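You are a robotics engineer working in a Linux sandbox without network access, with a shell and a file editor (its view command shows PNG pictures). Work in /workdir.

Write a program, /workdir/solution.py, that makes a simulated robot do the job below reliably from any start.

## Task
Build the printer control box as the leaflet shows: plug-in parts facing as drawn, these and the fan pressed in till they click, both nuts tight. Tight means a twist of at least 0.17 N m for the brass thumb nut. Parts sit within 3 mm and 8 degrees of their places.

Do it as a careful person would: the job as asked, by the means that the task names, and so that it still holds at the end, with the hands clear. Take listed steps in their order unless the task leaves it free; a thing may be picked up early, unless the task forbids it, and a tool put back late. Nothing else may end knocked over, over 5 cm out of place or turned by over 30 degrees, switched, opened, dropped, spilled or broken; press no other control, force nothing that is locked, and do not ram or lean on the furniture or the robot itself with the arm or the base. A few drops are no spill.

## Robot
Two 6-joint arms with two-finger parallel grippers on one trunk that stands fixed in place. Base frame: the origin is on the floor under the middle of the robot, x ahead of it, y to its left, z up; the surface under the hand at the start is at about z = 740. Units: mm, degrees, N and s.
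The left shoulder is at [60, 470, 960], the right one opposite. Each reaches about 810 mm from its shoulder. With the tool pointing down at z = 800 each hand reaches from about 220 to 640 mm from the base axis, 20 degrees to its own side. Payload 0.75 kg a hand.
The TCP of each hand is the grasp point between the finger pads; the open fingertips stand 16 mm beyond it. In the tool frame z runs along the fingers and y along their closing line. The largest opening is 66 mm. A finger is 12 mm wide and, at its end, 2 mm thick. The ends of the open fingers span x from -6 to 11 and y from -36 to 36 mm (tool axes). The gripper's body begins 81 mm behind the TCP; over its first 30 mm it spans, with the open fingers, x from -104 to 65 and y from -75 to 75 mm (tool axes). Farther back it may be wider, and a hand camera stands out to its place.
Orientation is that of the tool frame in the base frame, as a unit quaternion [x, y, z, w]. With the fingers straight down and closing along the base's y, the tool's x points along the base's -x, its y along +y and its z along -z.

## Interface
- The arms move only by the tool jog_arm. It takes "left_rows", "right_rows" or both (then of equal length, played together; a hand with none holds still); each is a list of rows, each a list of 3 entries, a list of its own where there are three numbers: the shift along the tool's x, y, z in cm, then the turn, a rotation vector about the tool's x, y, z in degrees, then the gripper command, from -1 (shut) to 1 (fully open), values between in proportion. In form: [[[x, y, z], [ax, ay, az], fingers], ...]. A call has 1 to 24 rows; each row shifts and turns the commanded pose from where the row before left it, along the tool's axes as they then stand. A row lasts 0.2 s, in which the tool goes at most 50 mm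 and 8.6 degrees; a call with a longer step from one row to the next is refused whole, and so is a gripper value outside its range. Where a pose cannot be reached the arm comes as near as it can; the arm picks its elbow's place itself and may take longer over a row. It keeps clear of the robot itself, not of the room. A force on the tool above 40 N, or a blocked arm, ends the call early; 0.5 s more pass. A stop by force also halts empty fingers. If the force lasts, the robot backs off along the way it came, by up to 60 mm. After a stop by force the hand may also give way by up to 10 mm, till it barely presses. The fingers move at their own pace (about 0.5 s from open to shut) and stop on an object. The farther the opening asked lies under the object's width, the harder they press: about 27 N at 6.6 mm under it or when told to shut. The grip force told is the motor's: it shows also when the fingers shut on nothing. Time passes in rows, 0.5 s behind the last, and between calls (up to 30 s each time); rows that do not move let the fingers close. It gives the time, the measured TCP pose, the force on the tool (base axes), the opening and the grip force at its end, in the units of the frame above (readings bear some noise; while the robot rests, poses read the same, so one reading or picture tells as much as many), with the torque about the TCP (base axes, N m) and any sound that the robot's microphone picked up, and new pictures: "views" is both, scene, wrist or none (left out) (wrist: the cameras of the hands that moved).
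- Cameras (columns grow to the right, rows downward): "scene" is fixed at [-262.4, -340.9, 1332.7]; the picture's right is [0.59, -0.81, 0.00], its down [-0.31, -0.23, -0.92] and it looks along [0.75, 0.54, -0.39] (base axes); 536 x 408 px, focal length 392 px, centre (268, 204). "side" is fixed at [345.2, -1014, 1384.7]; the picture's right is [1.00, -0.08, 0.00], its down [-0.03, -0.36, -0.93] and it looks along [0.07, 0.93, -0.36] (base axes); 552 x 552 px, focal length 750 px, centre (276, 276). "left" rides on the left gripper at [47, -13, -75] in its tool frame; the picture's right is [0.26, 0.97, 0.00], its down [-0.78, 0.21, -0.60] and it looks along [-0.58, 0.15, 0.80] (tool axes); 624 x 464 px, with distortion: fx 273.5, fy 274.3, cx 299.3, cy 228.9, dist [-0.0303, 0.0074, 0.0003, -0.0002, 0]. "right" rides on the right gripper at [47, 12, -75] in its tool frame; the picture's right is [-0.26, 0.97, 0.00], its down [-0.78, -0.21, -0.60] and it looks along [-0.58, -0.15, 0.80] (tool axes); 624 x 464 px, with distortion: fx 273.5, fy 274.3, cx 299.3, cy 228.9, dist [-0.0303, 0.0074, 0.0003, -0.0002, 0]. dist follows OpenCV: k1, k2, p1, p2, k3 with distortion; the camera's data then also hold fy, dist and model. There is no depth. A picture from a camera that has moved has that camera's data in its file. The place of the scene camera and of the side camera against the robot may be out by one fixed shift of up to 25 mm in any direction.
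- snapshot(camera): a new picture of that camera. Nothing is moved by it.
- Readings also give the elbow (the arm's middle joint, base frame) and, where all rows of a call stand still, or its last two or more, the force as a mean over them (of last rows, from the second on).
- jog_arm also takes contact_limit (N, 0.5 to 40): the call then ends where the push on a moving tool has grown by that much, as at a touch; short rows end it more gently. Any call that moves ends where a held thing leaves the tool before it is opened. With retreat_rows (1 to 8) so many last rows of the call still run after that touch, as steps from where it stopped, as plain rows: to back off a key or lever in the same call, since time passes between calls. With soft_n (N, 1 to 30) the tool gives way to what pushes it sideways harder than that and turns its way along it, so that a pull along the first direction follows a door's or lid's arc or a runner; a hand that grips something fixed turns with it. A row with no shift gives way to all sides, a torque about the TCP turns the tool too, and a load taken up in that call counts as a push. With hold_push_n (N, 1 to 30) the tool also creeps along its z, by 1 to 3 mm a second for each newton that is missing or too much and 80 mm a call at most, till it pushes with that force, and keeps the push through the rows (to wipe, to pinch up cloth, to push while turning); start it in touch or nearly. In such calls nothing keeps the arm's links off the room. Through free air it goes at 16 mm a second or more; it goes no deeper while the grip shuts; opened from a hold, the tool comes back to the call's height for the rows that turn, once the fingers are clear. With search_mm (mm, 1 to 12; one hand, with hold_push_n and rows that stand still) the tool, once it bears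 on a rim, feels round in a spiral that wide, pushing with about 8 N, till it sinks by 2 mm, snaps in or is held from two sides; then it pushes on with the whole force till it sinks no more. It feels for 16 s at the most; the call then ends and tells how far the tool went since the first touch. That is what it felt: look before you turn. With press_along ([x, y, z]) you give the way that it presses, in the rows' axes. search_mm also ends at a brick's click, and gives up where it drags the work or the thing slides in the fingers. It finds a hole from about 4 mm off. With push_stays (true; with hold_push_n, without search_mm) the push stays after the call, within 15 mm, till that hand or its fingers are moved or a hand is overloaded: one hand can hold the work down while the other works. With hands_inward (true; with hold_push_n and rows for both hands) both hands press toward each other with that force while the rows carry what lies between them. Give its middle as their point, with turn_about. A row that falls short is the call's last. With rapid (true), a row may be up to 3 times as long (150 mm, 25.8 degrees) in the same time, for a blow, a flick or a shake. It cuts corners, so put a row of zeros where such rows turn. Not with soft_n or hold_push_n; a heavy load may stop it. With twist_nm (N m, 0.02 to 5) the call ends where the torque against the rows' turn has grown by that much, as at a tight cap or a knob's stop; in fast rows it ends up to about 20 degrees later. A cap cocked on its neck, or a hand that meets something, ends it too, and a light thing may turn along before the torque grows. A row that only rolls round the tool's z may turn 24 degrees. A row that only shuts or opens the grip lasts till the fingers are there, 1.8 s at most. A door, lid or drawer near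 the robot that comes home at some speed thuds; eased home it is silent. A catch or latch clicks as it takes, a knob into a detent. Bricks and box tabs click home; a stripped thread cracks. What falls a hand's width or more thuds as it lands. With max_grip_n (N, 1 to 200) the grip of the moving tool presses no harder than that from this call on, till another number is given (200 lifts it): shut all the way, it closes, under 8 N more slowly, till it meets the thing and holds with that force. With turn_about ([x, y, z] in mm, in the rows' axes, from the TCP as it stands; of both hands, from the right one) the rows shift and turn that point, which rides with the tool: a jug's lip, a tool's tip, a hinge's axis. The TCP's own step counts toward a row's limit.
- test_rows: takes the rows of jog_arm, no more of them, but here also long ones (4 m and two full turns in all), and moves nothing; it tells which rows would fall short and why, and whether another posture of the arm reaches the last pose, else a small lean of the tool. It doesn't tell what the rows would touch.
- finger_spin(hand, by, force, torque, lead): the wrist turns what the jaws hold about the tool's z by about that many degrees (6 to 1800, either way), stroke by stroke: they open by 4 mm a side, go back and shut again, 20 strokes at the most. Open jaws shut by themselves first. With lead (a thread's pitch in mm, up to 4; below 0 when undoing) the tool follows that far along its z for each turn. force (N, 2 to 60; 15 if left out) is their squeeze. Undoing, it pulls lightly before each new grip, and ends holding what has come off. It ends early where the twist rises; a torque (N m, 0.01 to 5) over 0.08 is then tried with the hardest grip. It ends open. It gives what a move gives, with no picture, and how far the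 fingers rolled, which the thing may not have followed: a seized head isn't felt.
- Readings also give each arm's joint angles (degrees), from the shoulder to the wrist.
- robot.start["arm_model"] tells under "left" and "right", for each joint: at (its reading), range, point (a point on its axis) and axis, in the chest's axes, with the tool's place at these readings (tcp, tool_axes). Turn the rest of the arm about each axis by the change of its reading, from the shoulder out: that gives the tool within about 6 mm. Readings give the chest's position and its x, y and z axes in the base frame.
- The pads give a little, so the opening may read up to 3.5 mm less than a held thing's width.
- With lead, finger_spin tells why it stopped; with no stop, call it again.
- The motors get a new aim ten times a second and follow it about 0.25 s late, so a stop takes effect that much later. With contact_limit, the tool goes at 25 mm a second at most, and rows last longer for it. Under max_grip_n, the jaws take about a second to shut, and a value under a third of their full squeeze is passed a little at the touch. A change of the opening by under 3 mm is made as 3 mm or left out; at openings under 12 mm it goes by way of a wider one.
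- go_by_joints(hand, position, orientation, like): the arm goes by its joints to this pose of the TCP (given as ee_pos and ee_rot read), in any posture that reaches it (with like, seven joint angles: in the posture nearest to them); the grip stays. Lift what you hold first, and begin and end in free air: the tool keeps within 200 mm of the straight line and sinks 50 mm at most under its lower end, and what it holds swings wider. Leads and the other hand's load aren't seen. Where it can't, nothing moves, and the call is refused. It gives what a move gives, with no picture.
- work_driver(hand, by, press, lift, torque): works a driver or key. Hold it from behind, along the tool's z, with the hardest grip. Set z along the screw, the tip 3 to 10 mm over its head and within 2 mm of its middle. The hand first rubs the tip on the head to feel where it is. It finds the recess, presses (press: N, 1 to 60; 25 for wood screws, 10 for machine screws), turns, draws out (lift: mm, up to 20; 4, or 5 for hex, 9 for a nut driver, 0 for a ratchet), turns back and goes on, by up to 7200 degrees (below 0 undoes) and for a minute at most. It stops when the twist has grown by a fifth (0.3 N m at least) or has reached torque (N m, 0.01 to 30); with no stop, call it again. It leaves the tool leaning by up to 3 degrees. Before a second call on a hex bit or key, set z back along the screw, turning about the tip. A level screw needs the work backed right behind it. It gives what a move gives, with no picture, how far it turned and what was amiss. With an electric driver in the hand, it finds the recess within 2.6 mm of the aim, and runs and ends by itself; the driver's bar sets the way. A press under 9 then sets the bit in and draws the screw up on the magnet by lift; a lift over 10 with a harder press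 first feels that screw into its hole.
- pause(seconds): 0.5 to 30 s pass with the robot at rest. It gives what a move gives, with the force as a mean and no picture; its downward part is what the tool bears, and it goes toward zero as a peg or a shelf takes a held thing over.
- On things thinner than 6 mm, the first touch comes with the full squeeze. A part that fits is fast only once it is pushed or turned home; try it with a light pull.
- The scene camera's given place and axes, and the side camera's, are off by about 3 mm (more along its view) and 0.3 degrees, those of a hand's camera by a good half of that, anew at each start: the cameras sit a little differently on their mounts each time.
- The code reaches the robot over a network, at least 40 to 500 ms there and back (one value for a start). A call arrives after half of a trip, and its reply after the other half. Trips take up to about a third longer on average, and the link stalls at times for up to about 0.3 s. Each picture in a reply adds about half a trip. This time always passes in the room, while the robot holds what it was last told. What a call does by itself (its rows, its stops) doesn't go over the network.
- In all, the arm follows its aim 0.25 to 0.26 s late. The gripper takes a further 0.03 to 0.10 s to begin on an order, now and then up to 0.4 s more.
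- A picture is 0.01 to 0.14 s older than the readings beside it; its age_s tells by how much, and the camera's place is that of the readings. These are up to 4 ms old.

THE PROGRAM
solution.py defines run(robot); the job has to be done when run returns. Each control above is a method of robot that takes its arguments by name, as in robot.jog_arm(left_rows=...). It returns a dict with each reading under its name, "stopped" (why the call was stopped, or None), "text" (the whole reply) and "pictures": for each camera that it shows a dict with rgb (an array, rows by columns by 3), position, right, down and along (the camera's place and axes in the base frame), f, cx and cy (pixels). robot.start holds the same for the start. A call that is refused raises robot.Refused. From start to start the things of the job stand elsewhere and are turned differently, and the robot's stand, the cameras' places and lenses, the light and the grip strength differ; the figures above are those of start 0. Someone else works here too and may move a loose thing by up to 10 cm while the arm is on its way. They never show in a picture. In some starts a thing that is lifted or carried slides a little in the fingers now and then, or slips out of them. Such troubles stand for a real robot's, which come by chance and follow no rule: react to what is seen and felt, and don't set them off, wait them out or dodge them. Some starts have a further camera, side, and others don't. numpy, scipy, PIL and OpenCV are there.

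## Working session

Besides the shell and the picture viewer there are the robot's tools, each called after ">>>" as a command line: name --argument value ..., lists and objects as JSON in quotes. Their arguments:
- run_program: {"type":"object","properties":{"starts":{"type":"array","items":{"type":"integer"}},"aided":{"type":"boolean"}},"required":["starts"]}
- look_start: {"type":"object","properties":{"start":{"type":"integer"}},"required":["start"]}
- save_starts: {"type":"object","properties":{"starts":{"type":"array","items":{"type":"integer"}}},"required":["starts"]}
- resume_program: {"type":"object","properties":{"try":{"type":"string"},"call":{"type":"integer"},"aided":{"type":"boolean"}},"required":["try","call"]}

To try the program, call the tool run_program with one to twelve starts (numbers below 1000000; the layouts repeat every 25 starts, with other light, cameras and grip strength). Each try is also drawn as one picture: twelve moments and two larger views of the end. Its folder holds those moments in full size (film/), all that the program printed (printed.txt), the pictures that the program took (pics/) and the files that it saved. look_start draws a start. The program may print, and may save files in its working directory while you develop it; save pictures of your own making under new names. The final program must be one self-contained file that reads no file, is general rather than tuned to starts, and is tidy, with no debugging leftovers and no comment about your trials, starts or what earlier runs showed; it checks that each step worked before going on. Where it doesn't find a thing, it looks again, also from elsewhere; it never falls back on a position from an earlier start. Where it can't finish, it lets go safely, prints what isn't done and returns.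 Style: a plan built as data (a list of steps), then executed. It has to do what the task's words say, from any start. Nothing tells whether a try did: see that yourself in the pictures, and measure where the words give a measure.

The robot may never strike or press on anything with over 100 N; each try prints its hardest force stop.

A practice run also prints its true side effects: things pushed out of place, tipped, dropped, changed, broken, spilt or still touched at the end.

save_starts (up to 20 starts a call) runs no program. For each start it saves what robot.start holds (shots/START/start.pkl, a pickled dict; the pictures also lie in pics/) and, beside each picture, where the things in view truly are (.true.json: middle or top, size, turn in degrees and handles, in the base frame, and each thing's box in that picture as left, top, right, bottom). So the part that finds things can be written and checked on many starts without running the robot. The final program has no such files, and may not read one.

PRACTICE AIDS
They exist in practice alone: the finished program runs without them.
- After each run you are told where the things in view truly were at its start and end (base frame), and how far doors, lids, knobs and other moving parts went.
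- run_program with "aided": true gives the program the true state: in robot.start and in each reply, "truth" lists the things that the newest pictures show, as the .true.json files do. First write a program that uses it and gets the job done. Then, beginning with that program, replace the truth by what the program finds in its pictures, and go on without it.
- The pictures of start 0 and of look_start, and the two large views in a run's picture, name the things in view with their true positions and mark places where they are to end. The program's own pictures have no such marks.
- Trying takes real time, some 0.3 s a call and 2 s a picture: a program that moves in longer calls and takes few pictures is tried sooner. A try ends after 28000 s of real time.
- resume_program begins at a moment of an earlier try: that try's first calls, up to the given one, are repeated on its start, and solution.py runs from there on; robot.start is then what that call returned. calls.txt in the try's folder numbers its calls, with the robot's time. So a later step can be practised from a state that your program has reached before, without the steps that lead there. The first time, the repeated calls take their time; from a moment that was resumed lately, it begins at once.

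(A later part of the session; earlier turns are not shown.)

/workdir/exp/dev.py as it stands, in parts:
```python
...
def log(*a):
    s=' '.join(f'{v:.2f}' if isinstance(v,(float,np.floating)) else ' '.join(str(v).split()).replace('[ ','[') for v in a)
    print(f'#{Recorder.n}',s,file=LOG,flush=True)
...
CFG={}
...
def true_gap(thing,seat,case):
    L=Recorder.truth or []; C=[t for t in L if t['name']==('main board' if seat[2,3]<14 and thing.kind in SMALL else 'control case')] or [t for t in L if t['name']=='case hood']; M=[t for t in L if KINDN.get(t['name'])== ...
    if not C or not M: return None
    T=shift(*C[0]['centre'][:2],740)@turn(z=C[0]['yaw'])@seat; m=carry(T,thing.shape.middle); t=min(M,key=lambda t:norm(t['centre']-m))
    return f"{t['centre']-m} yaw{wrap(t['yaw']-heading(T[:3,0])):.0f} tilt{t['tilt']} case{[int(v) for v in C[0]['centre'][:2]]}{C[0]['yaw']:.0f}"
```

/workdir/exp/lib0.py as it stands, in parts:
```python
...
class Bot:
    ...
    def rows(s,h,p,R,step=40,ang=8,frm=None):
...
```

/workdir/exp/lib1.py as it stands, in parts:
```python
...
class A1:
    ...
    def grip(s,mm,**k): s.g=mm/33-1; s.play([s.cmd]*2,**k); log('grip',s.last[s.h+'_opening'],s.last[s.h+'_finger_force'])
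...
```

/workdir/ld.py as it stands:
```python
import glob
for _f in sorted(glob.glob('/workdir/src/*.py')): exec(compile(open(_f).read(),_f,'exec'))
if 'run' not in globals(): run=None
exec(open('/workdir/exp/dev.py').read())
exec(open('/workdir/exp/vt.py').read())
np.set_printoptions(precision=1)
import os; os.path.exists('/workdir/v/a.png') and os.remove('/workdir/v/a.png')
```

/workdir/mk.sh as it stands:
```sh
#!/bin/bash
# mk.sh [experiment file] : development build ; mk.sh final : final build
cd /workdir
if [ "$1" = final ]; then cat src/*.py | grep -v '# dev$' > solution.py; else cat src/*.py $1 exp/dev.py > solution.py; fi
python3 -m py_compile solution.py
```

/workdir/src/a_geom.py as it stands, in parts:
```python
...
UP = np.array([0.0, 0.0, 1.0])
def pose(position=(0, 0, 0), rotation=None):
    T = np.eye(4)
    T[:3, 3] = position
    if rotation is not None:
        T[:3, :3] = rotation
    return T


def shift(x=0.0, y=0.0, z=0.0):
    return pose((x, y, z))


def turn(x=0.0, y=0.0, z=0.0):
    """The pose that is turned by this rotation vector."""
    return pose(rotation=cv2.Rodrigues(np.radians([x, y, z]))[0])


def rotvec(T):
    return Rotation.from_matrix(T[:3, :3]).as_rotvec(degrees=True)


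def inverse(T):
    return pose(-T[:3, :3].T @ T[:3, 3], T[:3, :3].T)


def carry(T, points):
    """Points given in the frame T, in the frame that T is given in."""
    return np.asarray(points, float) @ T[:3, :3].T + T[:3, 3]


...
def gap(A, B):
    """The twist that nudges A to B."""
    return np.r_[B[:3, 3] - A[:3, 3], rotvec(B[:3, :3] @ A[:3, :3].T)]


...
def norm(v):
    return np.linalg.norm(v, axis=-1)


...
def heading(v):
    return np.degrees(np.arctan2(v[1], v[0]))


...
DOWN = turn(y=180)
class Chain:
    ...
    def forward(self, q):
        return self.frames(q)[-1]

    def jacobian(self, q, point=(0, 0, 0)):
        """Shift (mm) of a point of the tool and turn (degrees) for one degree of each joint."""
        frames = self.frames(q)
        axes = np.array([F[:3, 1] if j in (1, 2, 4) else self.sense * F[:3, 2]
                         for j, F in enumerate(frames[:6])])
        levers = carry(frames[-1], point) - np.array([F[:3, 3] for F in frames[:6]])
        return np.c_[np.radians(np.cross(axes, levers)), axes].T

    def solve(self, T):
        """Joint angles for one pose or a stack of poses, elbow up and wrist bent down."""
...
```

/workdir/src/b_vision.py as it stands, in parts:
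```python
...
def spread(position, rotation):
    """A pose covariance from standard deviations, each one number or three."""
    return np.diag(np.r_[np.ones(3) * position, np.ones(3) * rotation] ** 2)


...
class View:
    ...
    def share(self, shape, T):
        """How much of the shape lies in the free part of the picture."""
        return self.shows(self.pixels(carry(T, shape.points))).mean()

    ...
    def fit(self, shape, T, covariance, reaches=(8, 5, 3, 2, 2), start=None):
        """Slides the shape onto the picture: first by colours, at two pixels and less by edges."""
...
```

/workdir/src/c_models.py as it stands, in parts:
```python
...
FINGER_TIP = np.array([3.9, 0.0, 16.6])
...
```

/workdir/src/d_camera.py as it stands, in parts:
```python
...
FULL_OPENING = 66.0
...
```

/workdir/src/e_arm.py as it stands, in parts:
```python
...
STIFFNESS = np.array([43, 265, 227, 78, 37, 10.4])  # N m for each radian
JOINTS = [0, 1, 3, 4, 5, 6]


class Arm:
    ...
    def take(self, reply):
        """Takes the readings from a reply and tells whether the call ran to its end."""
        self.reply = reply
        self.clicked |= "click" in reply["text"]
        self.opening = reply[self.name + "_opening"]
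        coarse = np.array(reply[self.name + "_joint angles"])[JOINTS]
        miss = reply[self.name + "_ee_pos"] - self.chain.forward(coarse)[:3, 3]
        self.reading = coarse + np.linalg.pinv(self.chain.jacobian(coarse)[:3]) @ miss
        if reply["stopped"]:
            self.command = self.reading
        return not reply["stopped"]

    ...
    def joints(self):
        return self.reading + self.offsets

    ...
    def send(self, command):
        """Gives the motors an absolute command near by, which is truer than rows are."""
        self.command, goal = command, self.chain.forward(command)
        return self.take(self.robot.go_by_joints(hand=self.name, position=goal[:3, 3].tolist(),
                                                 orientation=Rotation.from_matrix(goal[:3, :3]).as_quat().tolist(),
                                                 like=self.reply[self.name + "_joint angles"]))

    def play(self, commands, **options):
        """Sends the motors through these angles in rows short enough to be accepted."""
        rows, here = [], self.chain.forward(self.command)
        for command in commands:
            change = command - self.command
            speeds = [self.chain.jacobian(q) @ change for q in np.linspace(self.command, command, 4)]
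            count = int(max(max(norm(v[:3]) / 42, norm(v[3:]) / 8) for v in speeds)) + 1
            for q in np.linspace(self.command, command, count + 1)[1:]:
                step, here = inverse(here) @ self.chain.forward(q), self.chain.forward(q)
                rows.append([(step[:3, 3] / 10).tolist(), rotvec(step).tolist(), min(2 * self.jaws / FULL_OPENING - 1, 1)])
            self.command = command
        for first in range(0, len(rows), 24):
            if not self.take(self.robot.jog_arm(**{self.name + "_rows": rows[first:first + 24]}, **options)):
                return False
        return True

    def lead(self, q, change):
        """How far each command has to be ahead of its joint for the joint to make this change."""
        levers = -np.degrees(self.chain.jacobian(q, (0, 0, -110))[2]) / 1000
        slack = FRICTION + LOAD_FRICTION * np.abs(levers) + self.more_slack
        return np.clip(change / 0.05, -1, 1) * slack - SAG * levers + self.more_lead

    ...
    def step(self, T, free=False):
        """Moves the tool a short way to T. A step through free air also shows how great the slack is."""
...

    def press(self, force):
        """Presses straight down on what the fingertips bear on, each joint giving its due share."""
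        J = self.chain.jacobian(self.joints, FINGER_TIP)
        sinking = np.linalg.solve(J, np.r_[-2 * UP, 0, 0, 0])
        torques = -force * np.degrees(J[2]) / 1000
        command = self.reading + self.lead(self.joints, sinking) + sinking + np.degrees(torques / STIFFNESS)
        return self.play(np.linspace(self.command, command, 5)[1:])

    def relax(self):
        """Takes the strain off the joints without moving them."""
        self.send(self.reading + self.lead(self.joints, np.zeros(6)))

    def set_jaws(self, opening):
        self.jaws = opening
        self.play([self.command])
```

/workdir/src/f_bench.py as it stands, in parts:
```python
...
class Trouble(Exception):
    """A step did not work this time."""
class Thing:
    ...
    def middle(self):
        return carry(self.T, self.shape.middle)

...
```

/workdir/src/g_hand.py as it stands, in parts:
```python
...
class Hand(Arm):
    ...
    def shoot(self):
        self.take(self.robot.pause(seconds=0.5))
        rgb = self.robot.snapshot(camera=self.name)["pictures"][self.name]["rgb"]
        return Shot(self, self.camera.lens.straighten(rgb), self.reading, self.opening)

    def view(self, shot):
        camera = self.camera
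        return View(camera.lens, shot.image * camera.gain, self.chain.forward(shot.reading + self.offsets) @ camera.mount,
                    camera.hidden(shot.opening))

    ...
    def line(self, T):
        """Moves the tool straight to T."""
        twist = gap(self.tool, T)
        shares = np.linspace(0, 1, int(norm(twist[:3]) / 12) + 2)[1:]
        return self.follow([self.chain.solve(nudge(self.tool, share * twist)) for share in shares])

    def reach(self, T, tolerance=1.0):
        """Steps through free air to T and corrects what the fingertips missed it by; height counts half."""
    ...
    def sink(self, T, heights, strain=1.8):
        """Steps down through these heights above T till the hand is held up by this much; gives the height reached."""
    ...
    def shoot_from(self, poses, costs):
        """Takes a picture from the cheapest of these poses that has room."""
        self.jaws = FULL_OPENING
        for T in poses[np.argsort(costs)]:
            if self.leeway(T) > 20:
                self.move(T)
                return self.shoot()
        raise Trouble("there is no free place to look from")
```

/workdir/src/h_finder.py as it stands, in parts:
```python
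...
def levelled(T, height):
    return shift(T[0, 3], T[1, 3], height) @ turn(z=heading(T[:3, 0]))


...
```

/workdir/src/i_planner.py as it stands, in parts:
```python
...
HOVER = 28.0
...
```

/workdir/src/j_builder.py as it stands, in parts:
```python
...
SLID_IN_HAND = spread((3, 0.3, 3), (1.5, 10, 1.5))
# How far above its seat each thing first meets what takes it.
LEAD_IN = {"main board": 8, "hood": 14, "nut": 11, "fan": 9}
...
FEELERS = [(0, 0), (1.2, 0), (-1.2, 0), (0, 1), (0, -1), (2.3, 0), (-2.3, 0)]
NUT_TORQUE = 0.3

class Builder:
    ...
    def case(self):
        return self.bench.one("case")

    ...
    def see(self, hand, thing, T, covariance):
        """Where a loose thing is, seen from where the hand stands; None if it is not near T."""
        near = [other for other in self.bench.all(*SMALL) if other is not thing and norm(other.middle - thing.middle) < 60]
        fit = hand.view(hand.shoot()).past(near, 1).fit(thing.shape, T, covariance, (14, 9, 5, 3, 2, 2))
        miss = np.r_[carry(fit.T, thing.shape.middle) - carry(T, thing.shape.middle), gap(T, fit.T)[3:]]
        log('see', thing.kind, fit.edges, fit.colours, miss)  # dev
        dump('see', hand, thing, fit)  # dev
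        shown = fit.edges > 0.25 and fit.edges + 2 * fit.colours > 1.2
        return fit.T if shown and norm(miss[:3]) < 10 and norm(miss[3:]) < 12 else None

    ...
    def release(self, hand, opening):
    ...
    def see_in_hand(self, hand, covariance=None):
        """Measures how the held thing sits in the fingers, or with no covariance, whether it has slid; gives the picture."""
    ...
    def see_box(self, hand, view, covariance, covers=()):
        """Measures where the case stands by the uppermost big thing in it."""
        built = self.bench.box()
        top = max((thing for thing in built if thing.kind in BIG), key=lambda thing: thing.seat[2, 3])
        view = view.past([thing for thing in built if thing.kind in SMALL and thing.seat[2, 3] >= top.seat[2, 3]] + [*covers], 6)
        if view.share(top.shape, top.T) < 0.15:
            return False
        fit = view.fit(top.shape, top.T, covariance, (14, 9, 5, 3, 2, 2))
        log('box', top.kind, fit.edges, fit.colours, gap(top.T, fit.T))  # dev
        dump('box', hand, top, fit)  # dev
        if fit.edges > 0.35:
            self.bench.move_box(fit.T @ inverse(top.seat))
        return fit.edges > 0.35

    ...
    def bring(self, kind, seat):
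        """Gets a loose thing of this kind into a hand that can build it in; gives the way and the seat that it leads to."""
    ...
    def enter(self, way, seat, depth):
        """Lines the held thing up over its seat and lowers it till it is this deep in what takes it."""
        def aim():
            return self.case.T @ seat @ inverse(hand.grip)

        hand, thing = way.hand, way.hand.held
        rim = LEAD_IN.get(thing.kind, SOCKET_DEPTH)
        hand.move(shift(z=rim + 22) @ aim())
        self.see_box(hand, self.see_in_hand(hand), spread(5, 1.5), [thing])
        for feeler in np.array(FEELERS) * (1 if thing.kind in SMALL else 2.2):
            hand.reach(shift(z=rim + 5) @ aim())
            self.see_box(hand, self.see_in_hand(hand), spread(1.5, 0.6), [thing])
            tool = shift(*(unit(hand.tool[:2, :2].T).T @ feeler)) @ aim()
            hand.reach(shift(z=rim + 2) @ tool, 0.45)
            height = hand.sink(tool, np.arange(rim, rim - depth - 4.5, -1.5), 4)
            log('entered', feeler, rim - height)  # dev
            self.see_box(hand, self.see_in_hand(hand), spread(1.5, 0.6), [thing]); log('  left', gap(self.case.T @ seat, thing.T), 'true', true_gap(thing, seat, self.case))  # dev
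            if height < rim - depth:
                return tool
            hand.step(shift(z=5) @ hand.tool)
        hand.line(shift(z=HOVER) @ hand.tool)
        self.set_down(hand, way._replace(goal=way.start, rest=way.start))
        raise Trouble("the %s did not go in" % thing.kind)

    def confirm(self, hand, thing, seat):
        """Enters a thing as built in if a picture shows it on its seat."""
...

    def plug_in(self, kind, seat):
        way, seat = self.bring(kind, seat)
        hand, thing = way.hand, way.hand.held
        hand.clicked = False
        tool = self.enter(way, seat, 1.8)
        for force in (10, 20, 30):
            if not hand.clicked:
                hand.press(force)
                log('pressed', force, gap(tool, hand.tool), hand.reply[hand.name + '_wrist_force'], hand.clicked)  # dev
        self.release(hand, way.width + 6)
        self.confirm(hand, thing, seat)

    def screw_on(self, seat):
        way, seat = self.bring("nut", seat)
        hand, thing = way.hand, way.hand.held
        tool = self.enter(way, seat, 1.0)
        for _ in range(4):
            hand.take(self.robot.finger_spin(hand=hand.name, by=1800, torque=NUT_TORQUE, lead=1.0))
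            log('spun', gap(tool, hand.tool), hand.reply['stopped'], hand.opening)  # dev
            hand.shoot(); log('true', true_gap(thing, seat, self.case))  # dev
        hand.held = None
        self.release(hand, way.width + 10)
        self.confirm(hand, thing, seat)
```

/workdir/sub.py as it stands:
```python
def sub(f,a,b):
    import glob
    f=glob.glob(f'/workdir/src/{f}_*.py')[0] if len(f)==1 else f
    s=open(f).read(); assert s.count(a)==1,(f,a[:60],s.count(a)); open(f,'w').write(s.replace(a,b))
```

```bash
cd /workdir
cat fv.py; grep -n "def fview\|def fits\|def crop\|def show\|def draw" -A9 exp/vt.py | cut -c1-260 | head -60
```

```text
# fv.py cols W scale run:n,n,... : overlays of logged fits
exec(open('/workdir/ld.py').read())
cols,W,s=int(sys.argv[1]),int(sys.argv[2]),float(sys.argv[3]); ims=[]
for spec in sys.argv[4:]:
    r,ns=spec.split(':'); F=fits(glob.glob(f'/workdir/runs/{r}*')[0].split('/')[-1])
    for n in map(int,ns.split(',')):
        D=[d for d in F if d['n']==n]; d=D[0]
        ims.append(crop(fview(d),carry(d['T'],SHAPES[d['kind']].middle) if W<400 else carry(d['tool']@d['mount'],(0,0,100)),[(SHAPES[e['kind']],e['T']) for e in D],W,s)); cv2.putText(ims[-1],str(n),(3,14),0,.5,(255,0,0),2)
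show(ims,cols)
54:def draw(img,shape,T,s=2,mask=None,col=(255,255,0)):
55-    im=cv2.resize(img,None,fx=s,fy=s,interpolation=cv2.INTER_CUBIC)
56-    I,n=vis_edges(shape,T,mask)
57-    for u in LENS.project(carry(T,shape.points[I])): 
58-        x,y=np.round((u+.5)*s-.5).astype(int); im[y,x]=col
59-        if s>2: im[y-1:y+1,x-1:x+1]=col
60-    return im
61-def rectify(img,T,w,h,z,s):
62-    X,Y=np.meshgrid((np.arange(w*s)+.5)/s-w/2,h/2-(np.arange(h*s)+.5)/s)
63-    return samp(img,LENS.project(carry(T,np.dstack([X,Y,X*0+z]))),cv2.INTER_CUBIC)
--
70:def show(ims,cols,name='a'):
71-    ims=list(ims)
72-    while len(ims)%cols: ims.append(ims[0]*0)
73-    cv2.imwrite(f'/workdir/v/{name}.png',np.vstack([np.hstack(ims[i:i+cols]) for i in range(0,len(ims),cols)])[:,:,::-1])
74-def truthT(d,name,dz=0):
75-    t=[t for t in d['truth'] if t['name']==name][0]
76-    return pose(t['centre'])@turn(z=t['yaw'])@shift(z=dz)
77-def fingermask(run,ids):
78-    m=np.max([load(run,i)['img'].max(2) for i in ids],0); v=np.median([load(run,i)['img'][:,:,0] for i in ids],0)
79-    return cv2.dilate((v<75).astype(np.uint8),np.ones((9,9),np.uint8))
--
173:def crop(v,point,things=(),W=64,s=3,seg=False):
174-    im=np.clip(v.image,0,255).astype(np.uint8)
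175-    if seg: im=PAL[v.chance[...,:11].argmax(-1)]
176-    im=cv2.resize(im,None,fx=s,fy=s,interpolation=cv2.INTER_CUBIC)
177-    for sh,T in things:
178-        for u in v.outline(sh,inverse(v.camera)@T)[1]:
179-            x,y=np.round((u+.5)*s-.5).astype(int); im[y,x]=(255,255,0)
180-    n=int(W*s); return cv2.getRectSubPix(im,(n,n),tuple(map(float,v.pixels(point)*s)))
181-def gmap(f,s=1.2):
182-    V=f.views(f.shots); im=np.dstack([ground_map(V,[v.image[...,c] for v in V],8)[0] for c in range(3)]).clip(0,255).astype(np.uint8)
--
185:def fits(run):
186-    f=open(f'/workdir/runs/{run}/fits.pkl','rb'); L=[]
187-    while 1:
188-        try: L.append(pickle.load(f))
189-        except Exception: return L
190:def fview(d):
191-    c=Camera.__new__(Camera); c.lens=LENS; c.mount=d['mount']
192-    return View(LENS,cv2.imdecode(d['png'],1)*d['gain'],d['tool']@d['mount'],c.hidden(d['opening']))
```

```bash
cd /workdir && export OMP_NUM_THREADS=1 OPENBLAS_NUM_THREADS=1; python3 fv.py 2 300 2 015:177,195,206,133
```

```text
(no output)
```

View /workdir/v/a.png

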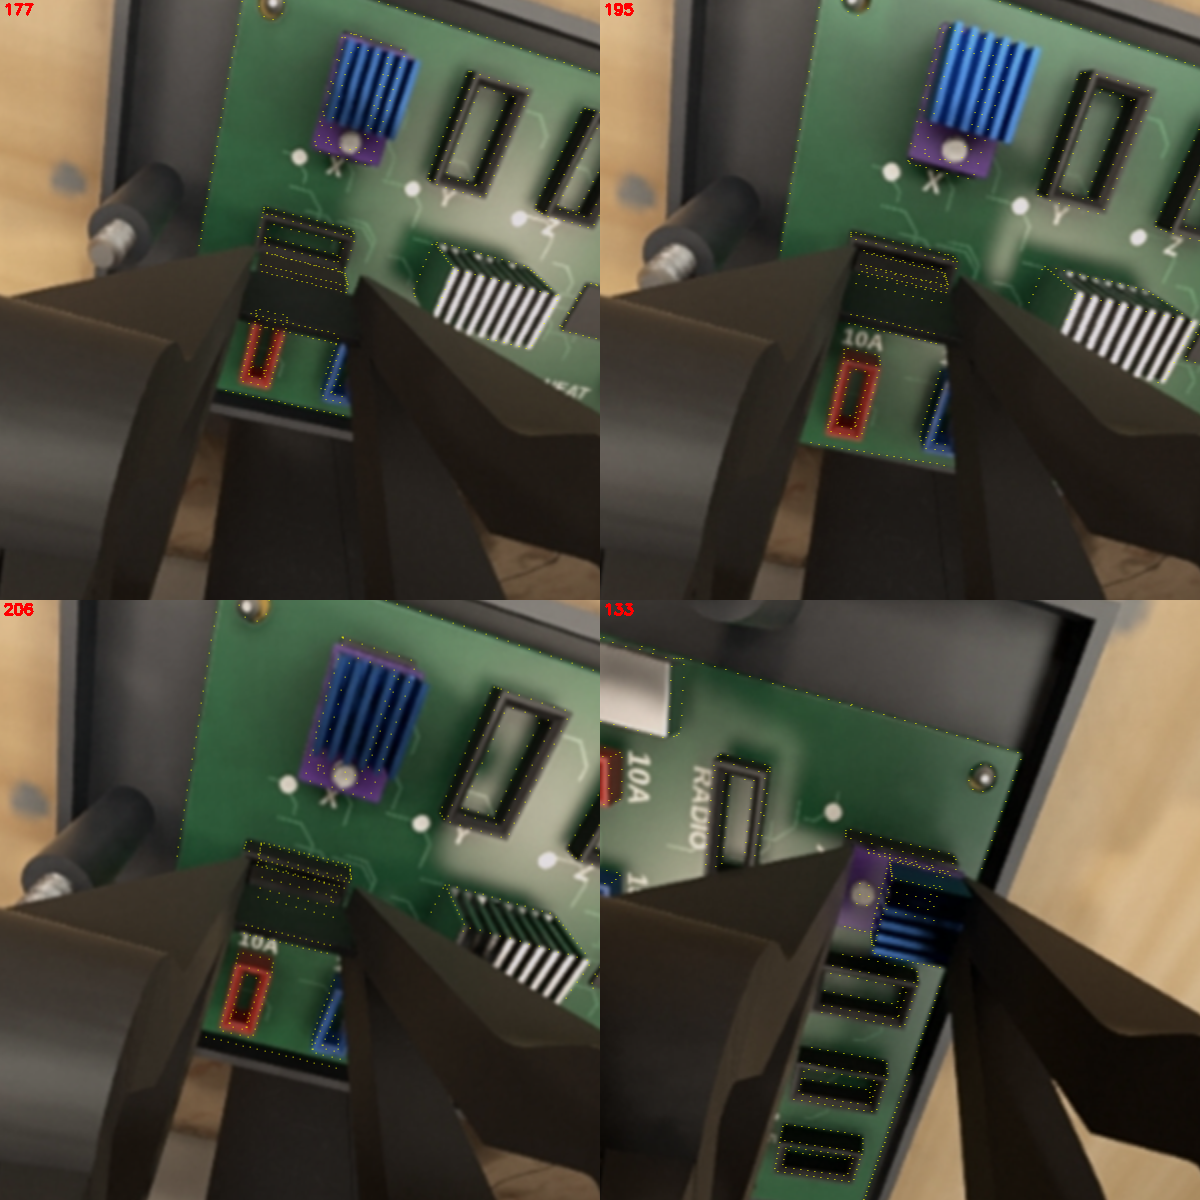

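```bash
cd /workdir && python3 - <<'E'
exec(open('/workdir/sub.py').read())
sub('e','''self.clicked |= "click" in reply["text"]''','''self.clicked |= any(sound in reply["text"] for sound in ("snap", "click"))''')
sub('e','''        self.command, goal = command, self.chain.forward(command)
        return self.take(self.robot.go_by_joints(hand=self.name, position=goal[:3, 3].tolist(),
                                                 orientation=Rotation.from_matrix(goal[:3, :3]).as_quat().tolist(),
                                                 like=self.reply[self.name + "_joint angles"]))

    def play(self, commands, **options):
        """Sends the motors through these angles in rows short enough to be accepted."""
''','''        goal = self.chain.forward(command)
        try:
            reply = self.robot.go_by_joints(hand=self.name, position=goal[:3, 3].tolist(),
                                            orientation=Rotation.from_matrix(goal[:3, :3]).as_quat().tolist(),
                                            like=self.reply[self.name + "_joint angles"])
        except self.robot.Refused:
            return self.play([command])
        self.command = command
        return self.take(reply)

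    def play(self, commands, pace=8.0, **options):
        """Sends the motors through these angles in short rows that turn the tool by `pace` at most."""
''')
sub('e','norm(v[3:]) / 8) for v','norm(v[3:]) / pace) for v')
sub('e','''                rows.append([(step[:3, 3] / 10).tolist(), rotvec(step).tolist(), min(2 * self.jaws / FULL_OPENING - 1, 1)])''',
'''                rows.append([*np.round([step[:3, 3] / 10, rotvec(step)], 7).tolist(), min(2 * self.jaws / FULL_OPENING - 1, 1)])''')
sub('e','''    def press(self, force):
        """Presses straight down on what the fingertips bear on, each joint giving its due share."""
        J = self.chain.jacobian(self.joints, FINGER_TIP)
        sinking = np.linalg.solve(J, np.r_[-2 * UP, 0, 0, 0])
        torques = -force * np.degrees(J[2]) / 1000
        command = self.reading + self.lead(self.joints, sinking) + sinking + np.degrees(torques / STIFFNESS)
        return self.play(np.linspace(self.command, command, 5)[1:])
''','''    def press(self, T, force):
        """Presses down on what the fingertips bear on, plumb with T, each joint giving its due share."""
        here, below = (self.chain.solve(shift(z=self.tool[2, 3] - T[2, 3] - drop) @ T) for drop in (0, 1))
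        torques = -force * np.degrees(self.chain.jacobian(here, FINGER_TIP)[2]) / 1000
        command = below - self.offsets + self.lead(here, 2 * (below - here)) + np.degrees(torques / STIFFNESS)
        return self.play(np.linspace(self.command, command, 4)[1:])

    def press_till_click(self, T, travel):
        """Presses harder and harder till a click is heard, the push is firm, or the hand is this far below T."""
        for force in range(6, 40, 4):
            if self.clicked or self.reply[self.name + "_wrist_force"][2] > FIRM_PUSH or self.tool[2, 3] < T[2, 3] - travel:
                break
            if not self.press(T, force):
                break
            log('   pressed', force, gap(T, self.tool), self.reply[self.name + '_wrist_force'], self.clicked)  # dev
''')
sub('e','JOINTS = [0, 1, 3, 4, 5, 6]','JOINTS = [0, 1, 3, 4, 5, 6]\nFIRM_PUSH = 33.0')
sub('g','''        self.jaws = FULL_OPENING
        for T in poses''','''        self.jaws = 0 if self.held else FULL_OPENING
        for T in poses''')
sub('j','''        fit = view.fit(top.shape, top.T, covariance, (14, 9, 5, 3, 2, 2))
''','''        fit = max((view.fit(top.shape, top.T, covariance, reaches) for reaches in ((14, 9, 5, 3, 2, 2), (5, 3, 2, 2))),
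                  key=lambda fit: fit.edges)
''')
sub('j','''            self.see_box(hand, self.see_in_hand(hand), spread(1.5, 0.6), [thing])
''','''            self.see_box(hand, self.see_in_hand(hand), BOX_DRIFT, [thing])
''')
sub('j','''            height = hand.sink(tool, np.arange(rim, rim - depth - 4.5, -1.5), 4)
            log('entered', feeler, rim - height)  # dev
            self.see_box(hand, self.see_in_hand(hand), spread(1.5, 0.6), [thing]); log('  left', gap(self.case.T @ seat, thing.T), 'true', true_gap(thing, seat, self.case))  # dev
            if height < rim - depth:
''','''            height = hand.sink(tool, np.arange(rim, rim - depth - 4.5, -1.5), 2.5 if thing.kind == "radio" else 4)
            self.see_box(hand, hand.view(hand.shoot()), BOX_DRIFT, [thing]); log('entered', feeler, rim - height, 'left', gap(self.case.T @ seat, hand.tool @ hand.grip), 'true', true_gap(thing, seat, self.case))  # dev
            if height < rim - depth:
''')
sub('j','''# How far above its seat''','''BOX_DRIFT = spread((1.5, 1.5, 0.3), (0.1, 0.1, 0.6))
# How far above its seat''')
s=open('src/j_builder.py').read()
i=s.index('    def plug_in(')
s=s[:i]+'''    def plug_in(self, kind, seat):
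        way, seat = self.bring(kind, seat)
        hand, thing = way.hand, way.hand.held
        hand.clicked = False
        hand.press_till_click(self.enter(way, seat, 1.8), 4)
        self.release(hand, way.width + 6)
        self.confirm(hand, thing, seat)
        if not hand.clicked:
            hand.jaws = 34 if kind == "fan" else 0
            tool = pose(carry(thing.T, 2 * thing.shape.half[2] * UP) - carry(hand.tool, FINGER_TIP)) @ hand.tool
            hand.line(shift(z=12) @ tool)
            hand.reach(shift(z=8) @ tool)
            hand.sink(tool, (5, 3, 1, -1))
            hand.press_till_click(tool, 4)
            hand.relax()
            hand.line(shift(z=HOVER) @ hand.tool)
            self.confirm(hand, thing, seat)

    def screw_on(self, seat):
        way, seat = self.bring("nut", seat)
        hand, nut = way.hand, way.hand.held
        self.enter(way, seat, 2.5)
        axis, roll = hand.tool @ shift(*hand.grip[:2, 3]), np.eye(6)[5] * hand.chain.sense
        rolled = 0
        for _ in range(12):
            before = hand.joints @ roll
            free = hand.play([hand.command + (160 - before) * roll], 5, twist_nm=0.1)
            rolled += hand.joints @ roll - before
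            hand.shoot(); log('stroke', rolled, gap(axis, hand.tool)[:3], hand.opening, hand.reply[hand.name + '_ft_torque'], 'true', true_gap(nut, seat, self.case))  # dev
            if not free:
                break
            hand.set_jaws(36)
            log('  nut at', (inverse(hand.tool) @ self.see(hand, nut, shift(z=6 - rolled / 360) @ self.case.T @ seat, spread(2, (2, 2, 15))))[:3, 3])  # dev
            hand.play([hand.command - 320 * roll], 22)
            q = hand.chain.solve(shift(z=-rolled / 360) @ axis)
            hand.reach(hand.chain.forward(np.r_[q[:5], hand.joints[5]]))
            log('  nut at', (inverse(hand.tool) @ self.see(hand, nut, shift(z=6 - rolled / 360) @ self.case.T @ seat, spread(2, (2, 2, 15))))[:3, 3])  # dev
            hand.set_jaws(0)
        hand.relax()
        hand.press(hand.tool, 8)
        for k in range(CFG['more'].pop(0)):
            hand.play([hand.command + 1.5 * roll])
            hand.shoot(); log('twist', hand.joints @ roll, (hand.command - hand.reading) @ roll, hand.opening, hand.reply[hand.name + '_ft_torque'], hand.reply[hand.name + '_wrist_force'], true_gap(nut, seat, self.case))  # dev
        self.release(hand, way.width + 10)
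        self.confirm(hand, nut, seat)
'''
open('src/j_builder.py','w').write(s)
sub('j','''        return fit.T if shown and norm(miss[:3]) < 10 and norm(miss[3:]) < 12 else None''','''        return fit.T if shown and norm(miss[:3]) < 10 and norm(miss[3:]) < 25 else None''')
E
echo "{'from':('015_start5',14,14),'more':[14,40],'cap':400}" > cfg.txt; ./mk.sh
```

```text
(no output)
```

>>> resume_program --try "015_start5" --call 583 --aided true

```text
start 5: the program ran to its end; ended at 1482 s after 401 calls; force stops 1, the hardest at 44 N; side effects: cb nut0 is still touched; picture: runs/016_start5/film.png
truly, at the start (base frame, mm): main board middle [598.0, 312.0, 767.0], turned -84.0 degrees; case hood middle [564.0, -195.0, 769.0], turned -90.0 degrees; motor driver middle [413.0, 317.0, 749.0], turned -121.0 degrees; motor driver middle [558.0, 418.0, 756.0], turned -44.0 degrees; motor driver middle [422.0, 177.0, 748.0], turned -89.0 degrees; motor driver middle [430.0, 419.0, 756.0], turned 37.0 degrees; red blade fuse middle [502.0, 411.0, 751.0], turned -62.0 degrees; blue blade fuse middle [449.0, 292.0, 751.0], turned 15.0 degrees; green terminal plug middle [432.0, -94.0, 754.0], turned 147.0 degrees; orange terminal plug middle [475.0, -71.0, 754.0], turned 91.0 degrees; radio module middle [467.0, 213.0, 762.0], turned -90.0 degrees; case fan middle [422.0, -155.0, 756.0], turned -97.0 degrees; brass thumb nut middle [421.0, -237.0, 751.0], turned -81.0 degrees; brass thumb nut middle [462.0, -299.0, 755.0], turned -90.0 degrees; module board middle [528.0, 315.0, 748.0], turned -90.0 degrees; control case middle [558.0, 60.0, 769.0], turned -90.0 degrees
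truly, at the end (base frame, mm): main board middle [400.0, 65.0, 763.0], turned -93.0 degrees; case hood middle [400.0, 64.0, 778.0], turned -93.0 degrees; motor driver middle [413.0, 317.0, 749.0], turned -121.0 degrees; motor driver middle [558.0, 418.0, 756.0], turned -44.0 degrees; motor driver middle [430.0, 419.0, 756.0], turned 37.0 degrees; green terminal plug middle [365.0, 59.0, 765.0], turned -94.0 degrees; orange terminal plug middle [475.0, -71.0, 754.0], turned 93.0 degrees; case fan middle [422.0, -155.0, 756.0], turned -97.0 degrees; brass thumb nut middle [395.0, -18.0, 796.0], turned 74.0 degrees; brass thumb nut middle [404.0, 147.0, 796.0], turned 127.0 degrees; control case middle [399.0, 65.0, 769.0], turned -93.0 degrees; hood board middle [528.0, -195.0, 747.0], turned -90.0 degrees; module board middle [528.0, 315.0, 748.0], turned -90.0 degrees; control box leaflet middle [822.0, -45.0, 873.0], turned -80.0 degrees
CRASH
```

```bash
cd /workdir && grep "stroke\|twist\|!!\|entered\|TROU\|STEP" runs/016_start5/log.txt | cut -c1-200; grep "nut at" runs/016_start5/log.txt | sed 's/.*nut at//' | tr '\n' ' '
```

```text
#1 == STEP 14 screw a nut on
#68 entered [0. 0.] 4.40 left [0.2 0.1 6.8 0.2 -0. 0.3] true [0.4 0. 6. ] yaw-120 tilt0 case[396, 64]-89
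#71 stroke 70.20 [1.2 -1.6 -0.1] 22.30 [-0.26, 0.04, 0.1] true [0.4 0. 6. ] yaw170 tilt0 case[396, 64]-89
#84 stroke 388.80 [1.4 -2.2 5.1] 22.80 [0.16, 0.1, 0.01] true [0. -1. 9.] yaw-150 tilt2 case[397, 64]-90
#99 stroke 707.40 [0.6 -0.4 -2.1] 22.40 [-0.32, -0.14, 0.02] true [-1. 0. 4.] yaw-105 tilt0 case[397, 64]-90
#112 stroke 1026.20 [0.2 0.4 0.3] 22.40 [-0.03, 0.25, 0.06] true [0. 0. 5.] yaw-66 tilt1 case[397, 65]-90
#125 stroke 1345.20 [3.2 -1. -3.5] 22.60 [-0.22, 0.12, 0.03] true [0. 0. 2.] yaw-29 tilt0 case[397, 65]-90
#138 stroke 1664.40 [-1.2 2.4 -1.1] 22.40 [0.29, 0.1, -0.01] true [0.4 0. 4. ] yaw13 tilt1 case[396, 67]-89
#152 stroke 1983.30 [-3.2 -1.6 -2.2] 22.30 [-0.13, -0.02, 0.09] true [-1.1 0.1 4. ] yaw52 tilt1 case[393, 65]-88
#163 !! STOPPED stopped in row 14 (left hand): the torque grew by the amount asked; the commanded pose is now the measured one
#163 !! ['stopped in row 14 (left hand): the torque grew by the amount asked; the commanded pose is now the measured one']
#165 stroke 2166.20 [5.9 5.9 -7.1] 20.90 [-0.2, -0.07, 0.03] true [-0.3 0.1 0. ] yaw-123 tilt0 case[400, 65]-93
#170 twist 24.23 0.64 20.60 [-0.02, 0.17, 0.15] [0.6, 1.2, 15.4] [-0.3 0.1 0. ] yaw-123 tilt0 case[400, 65]-93
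#173 twist 25.93 0.44 19.70 [-0.12, 0.05, 0.11] [-0.4, 2.8, 15.9] [-0.3 0.1 0. ] yaw-123 tilt0 case[400, 65]-93
#176 twist 27.33 0.54 19.70 [-0.13, 0.05, 0.11] [-1.0, 1.4, 14.7] [-0.3 0.1 0. ] yaw-125 tilt0 case[400, 65]-93
#179 twist 28.63 0.74 19.70 [-0.16, 0.15, 0.1] [0.0, 1.0, 15.3] [-0.3 0.1 0. ] yaw-126 tilt0 case[400, 65]-93
#182 twist 30.33 0.54 19.70 [-0.12, 0.16, 0.18] [0.6, 1.1, 15.9] [-0.3 0.1 0. ] yaw-128 tilt0 case[400, 65]-93
#185 twist 31.43 0.94 19.70 [-0.07, 0.2, 0.19] [2.4, 0.3, 15.6] [-0.3 0.1 0. ] yaw-129 tilt0 case[400, 65]-93
#188 twist 32.93 0.94 19.70 [-0.06, 0.27, 0.2] [1.9, -0.3, 15.9] [-0.3 0.1 0. ] yaw-130 tilt0 case[400, 65]-93
#191 twist 34.93 0.44 19.70 [0.03, 0.3, 0.15] [4.9, -2.3, 18.7] [-0.3 0.1 0. ] yaw-132 tilt0 case[400, 65]-93
#194 twist 36.23 0.64 19.70 [0.0, 0.28, 0.15] [6.5, -3.1, 17.8] [-0.3 0.1 0. ] yaw-133 tilt0 case[400, 65]-93
#197 twist 37.63 0.74 19.70 [0.0, 0.34, 0.23] [5.8, -4.0, 16.9] [-0.3 0.1 0. ] yaw-134 tilt0 case[400, 65]-93
#200 twist 39.33 0.54 19.60 [0.02, 0.38, 0.2] [6.1, -3.1, 17.3] [-0.3 0.1 0. ] yaw-136 tilt0 case[400, 65]-93
#203 twist 40.73 0.64 19.60 [-0.22, -0.1, 0.13] [0.1, 2.7, 12.0] [-0.3 0.1 0. ] yaw-137 tilt0 case[400, 65]-93
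#206 twist 42.33 0.54 19.60 [-0.28, -0.09, 0.17] [-1.4, 3.0, 11.9] [-0.3 0.1 0. ] yaw-139 tilt0 case[400, 65]-93
#209 twist 43.53 0.84 19.60 [-0.01, 0.29, 0.2] [3.2, 0.0, 15.5] [-0.3 0.1 0. ] yaw-140 tilt0 case[400, 65]-93
#217 == STEP 15 screw a nut on
#253 entered [0. 0.] 4.79 left [-0.7 0.4 6.4 -0.1 0.1 0.3] true [0.3 -0.1 6. ] yaw-180 tilt0 case[400, 64]-93
#256 stroke 89.60 [0.8 0.4 -0.2] 22.30 [-0.01, 0.15, 0.03] true [0.3 -0.1 6. ] yaw91 tilt0 case[400, 64]-93
#269 stroke 408.90 [0.2 2.6 6.2] 22.80 [0.02, -0.15, 0.03] true [0.3 0.9 10. ] yaw132 tilt2 case[399, 66]-93
#283 stroke 728.60 [-0.2 0.2 -3.4] 22.40 [-0.07, 0.18, 0.03] true [0.3 -0.1 4. ] yaw175 tilt0 case[399, 64]-93
#296 stroke 1047.40 [-0.4 4.4 4.6] 22.30 [0.05, -0.21, 0.0] true [-0.7 0.9 8. ] yaw-145 tilt2 case[399, 67]-93
#312 stroke 1366.70 [-1.4 -0.1 0.4] 22.80 [-0.05, -0.13, 0.03] true [-0.7 -0.1 5. ] yaw-103 tilt1 case[399, 65]-93
#326 stroke 1685.20 [0.1 1.3 -4.6] 22.30 [0.34, -0.03, -0.01] true [0.3 -0.1 1. ] yaw-60 tilt0 case[399, 64]-93
#339 stroke 2004.30 [-2.2 0.2 -2.7] 22.80 [0.0, -0.13, 0.05] true [0.8 0.8 2. ] yaw-18 tilt1 case[398, 64]-94
#350 !! STOPPED stopped in row 12 (right hand): the torque grew by the amount asked; the commanded pose is now the measured one
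#350 !! ['stopped in row 12 (right hand): the torque grew by the amount asked; the commanded pose is now the measured one']
#352 stroke 2176.70 [-1.4 -0.7 -5.4] 22.30 [0.09, -0.2, -0.13] true [0.3 -0.1 0. ] yaw178 tilt0 case[399, 65]-93
#357 twist 13.61 0.91 22.30 [0.1, -0.11, 0.2] [-2.9, -6.1, 11.7] [0.3 -0.1 0. ] yaw178 tilt0 case[399, 65]-93
#360 twist 14.91 1.11 22.30 [0.16, -0.14, 0.16] [-6.6, -9.2, 11.1] [0.3 -0.1 0. ] yaw177 tilt0 case[399, 65]-93
#363 twist 17.01 0.51 22.30 [-0.16, 0.24, 0.17] [5.3, 6.1, 16.9] [0.3 -0.1 0. ] yaw177 tilt0 case[399, 65]-93
#366 twist 18.21 0.81 22.30 [0.09, -0.09, 0.22] [-2.0, -2.5, 11.3] [0.3 -0.1 0. ] yaw175 tilt0 case[399, 65]-93
#369 twist 19.51 1.01 22.30 [0.16, -0.12, 0.19] [-1.1, -2.1, 12.2] [0.3 -0.1 0. ] yaw174 tilt0 case[399, 65]-93
#372 twist 20.91 1.11 22.30 [-0.2, 0.03, 0.3] [1.0, 0.4, 13.8] [0.3 -0.1 0. ] yaw173 tilt0 case[399, 65]-93
#375 twist 22.61 0.91 22.30 [0.02, -0.03, 0.28] [-0.5, -0.5, 12.1] [0.3 -0.1 0. ] yaw172 tilt0 case[399, 65]-93
#378 twist 23.91 1.11 22.30 [0.23, -0.12, 0.2] [-3.2, -4.5, 10.1] [0.3 -0.1 0. ] yaw172 tilt0 case[399, 65]-93
#381 twist 25.41 1.11 22.30 [0.04, -0.09, 0.23] [-0.9, -2.1, 12.1] [0.3 -0.1 0. ] yaw171 tilt0 case[399, 65]-93
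#384 twist 27.01 1.01 22.30 [0.12, -0.1, 0.27] [-1.3, -3.0, 11.5] [0.3 -0.1 0. ] yaw170 tilt0 case[399, 65]-93
#387 twist 28.41 1.11 22.40 [0.15, -0.11, 0.28] [-2.3, -3.9, 10.0] [0.3 -0.1 0. ] yaw169 tilt0 case[399, 65]-93
#390 twist 29.81 1.21 22.40 [0.15, -0.1, 0.25] [-3.9, -4.9, 10.1] [0.3 -0.1 0. ] yaw169 tilt0 case[399, 65]-93
#393 twist 31.21 1.31 22.40 [-0.23, 0.11, 0.28] [5.7, 7.6, 16.4] [0.3 -0.1 0. ] yaw168 tilt0 case[399, 65]-93
#396 twist 32.71 1.31 22.40 [0.31, -0.13, 0.27] [-6.4, -8.3, 11.5] [0.3 -0.1 0. ] yaw168 tilt0 case[399, 65]-93
#399 twist 34.41 1.11 22.60 [-0.07, 0.23, 0.19] [6.3, 7.7, 16.4] [0.3 -0.1 0. ] yaw167 tilt0 case[399, 65]-93
#401 olution.py", line 1820, in run step.action(builder, *step.details) ~~~~~~~~~~~^^^^^^^^^^^^^^^^^^^^^^^^ File "solution.py", line 1788, in screw_on hand.shoot(); log('twist', hand.joints @ roll, (h
 [-0.9 -0.1 18.9]  [1.5 1.5 19.3]  [-0. -1.1 25.3]  [2.1 -0.8 18.1]  [1.8 0.1 18.6]  [1.9 -0.2 19. ]  [2.1 -0.5 22.3]  [-0.2 -0.9 19.7]  [-1.4 0.3 19.3]  [1.2 -0.7 19.2]  [2. -0.6 22.6]  [-2.5 -1.4 18.3]  [-2.6 -0.9 22.2]  [-2.5 5.7 18.5]  [-0.1 -0. 20.7]  [1.5 0.6 20.2]  [-3.2 -0.4 28.2]  [-0.1 -0.8 20.1]  [0.4 0.1 19.2]  [-0.1 0.4 21.2]  [-2.1 0.3 28.7]  [1.4 -1.4 20.7]  [0.7 0.4 25. ]  [-0.9 -0.7 20.8]  [-1.4 0.1 20.7]  [0.9 0.5 20.8]  [0.2 0.1 23. ]  [-0.7 -0.7 21.7] 
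```

```bash
cd /workdir
python3 - <<'E'
exec(open('/workdir/sub.py').read())
s=open('src/j_builder.py').read()
i=s.index('    def screw_on(')
s=s[:i]+'''    def grip_nut_anew(self, hand, nut):
        """Lets go of the nut, winds the wrist all the way back, and shuts the fingers on the nut's middle."""
        hand.held = None
        hand.relax()
        hand.set_jaws(38)
        hand.roll(-ROLL_RANGE, 22)
        for _ in range(3):
            T = self.see(hand, nut, nut.T, spread(3, (1, 1, 15)))
            if T is None:
                raise Trouble("the nut was not seen on its stud")
            nut.T = T
            tool = levelled(T @ shift(z=NUT_GRIP[2]), T[2, 3] + NUT_GRIP[2])
            tool = pose(tool[:3, 3]) @ turn(z=heading(-hand.tool[:3, 0])) @ DOWN @ shift(-NUT_GRIP[0])
            if norm(gap(hand.tool, tool)[:3] * (1, 1, 0.6)) < 1.2:
                break
            hand.reach(tool, 0.7)
        hand.set_jaws(0)

    def screw_on(self, seat):
        way, seat = self.bring("nut", seat)
        hand, nut = way.hand, way.hand.held
        self.enter(way, seat, 2.5)
        nut.T = hand.tool @ hand.grip
        rolled = 0
        for _ in range(11):
            hand.press(hand.tool, 7)
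            stroke, resisted = hand.roll(ROLL_RANGE, 6, twist_nm=NUT_TORQUE)
            rolled += stroke
            hand.shoot(); log('stroke', rolled, (inverse(hand.tool) @ nut.T)[:3, 3], hand.opening, hand.reply[hand.name + '_wrist_force'], 'true', true_gap(nut, seat, self.case))  # dev
            if resisted and stroke < 40:
                break
            self.grip_nut_anew(hand, nut)
        self.grip_nut_anew(hand, nut)
        hand.press(hand.tool, 10)
        for k in range(CFG['more'].pop(0)):
            hand.play([hand.command + 8 * np.eye(6)[5] * hand.chain.sense], 4); a = (hand.command - hand.reading)[5], hand.reply[hand.name + '_ft_torque'][2]
            hand.shoot(); log('twist', hand.joints[5], *a, hand.opening, true_gap(nut, seat, self.case))  # dev
        self.release(hand, way.width + 10)
        self.confirm(hand, nut, seat)
'''
open('src/j_builder.py','w').write(s)
sub('j','NUT_TORQUE = 0.3','NUT_TORQUE = 0.24\nNUT_GRIP = np.array([2.0, 0.0, 20.0])\nROLL_RANGE = 160.0')
sub('e','''    def relax(self):''','''    def roll(self, to, pace, **options):
        """Rolls the wrist to this angle about the tool's z; gives how far it went and whether it was stopped."""
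        before = self.joints[5]
        ended = self.play([np.r_[self.command[:5], self.chain.sense * to - self.offsets[5]]], pace, **options)
        return abs(self.joints[5] - before), not ended

    def relax(self):''')
E
echo "{'from':('015_start5',14,14),'more':[5,12],'cap':500}" > cfg.txt; ./mk.sh
```

```text
(no output)
```

>>> resume_program --try "015_start5" --call 583 --aided true

```text
start 5: the program ran to its end; ended at 1521 s after 464 calls; force stops 2, the hardest at 40 N; side effects: none; picture: runs/017_start5/film.png
truly, at the start (base frame, mm): main board middle [598.0, 312.0, 767.0], turned -84.0 degrees; case hood middle [564.0, -195.0, 769.0], turned -90.0 degrees; motor driver middle [413.0, 317.0, 749.0], turned -121.0 degrees; motor driver middle [558.0, 418.0, 756.0], turned -44.0 degrees; motor driver middle [422.0, 177.0, 748.0], turned -89.0 degrees; motor driver middle [430.0, 419.0, 756.0], turned 37.0 degrees; red blade fuse middle [502.0, 411.0, 751.0], turned -62.0 degrees; blue blade fuse middle [449.0, 292.0, 751.0], turned 15.0 degrees; green terminal plug middle [432.0, -94.0, 754.0], turned 147.0 degrees; orange terminal plug middle [475.0, -71.0, 754.0], turned 91.0 degrees; radio module middle [467.0, 213.0, 762.0], turned -90.0 degrees; case fan middle [422.0, -155.0, 756.0], turned -97.0 degrees; brass thumb nut middle [421.0, -237.0, 751.0], turned -81.0 degrees; brass thumb nut middle [462.0, -299.0, 755.0], turned -90.0 degrees; module board middle [528.0, 315.0, 748.0], turned -90.0 degrees; control case middle [558.0, 60.0, 769.0], turned -90.0 degrees
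truly, at the end (base frame, mm): case hood middle [403.0, 59.0, 778.0], turned -93.0 degrees; motor driver middle [413.0, 317.0, 749.0], turned -121.0 degrees; motor driver middle [558.0, 418.0, 756.0], turned -44.0 degrees; motor driver middle [430.0, 419.0, 756.0], turned 37.0 degrees; red blade fuse middle [502.0, 411.0, 751.0], turned -63.0 degrees; blue blade fuse middle [449.0, 292.0, 751.0], turned 16.0 degrees; orange terminal plug middle [475.0, -71.0, 754.0], turned 91.0 degrees; case fan middle [403.0, 59.0, 800.0], turned 176.0 degrees; brass thumb nut middle [398.0, -24.0, 796.0], turned 25.0 degrees; brass thumb nut middle [408.0, 142.0, 796.0], turned 133.0 degrees; control case middle [403.0, 59.0, 769.0], turned -93.0 degrees; hood board middle [528.0, -195.0, 747.0], turned -90.0 degrees; module board middle [528.0, 315.0, 748.0], turned -90.0 degrees; control box leaflet middle [822.0, -45.0, 873.0], turned -80.0 degrees
```

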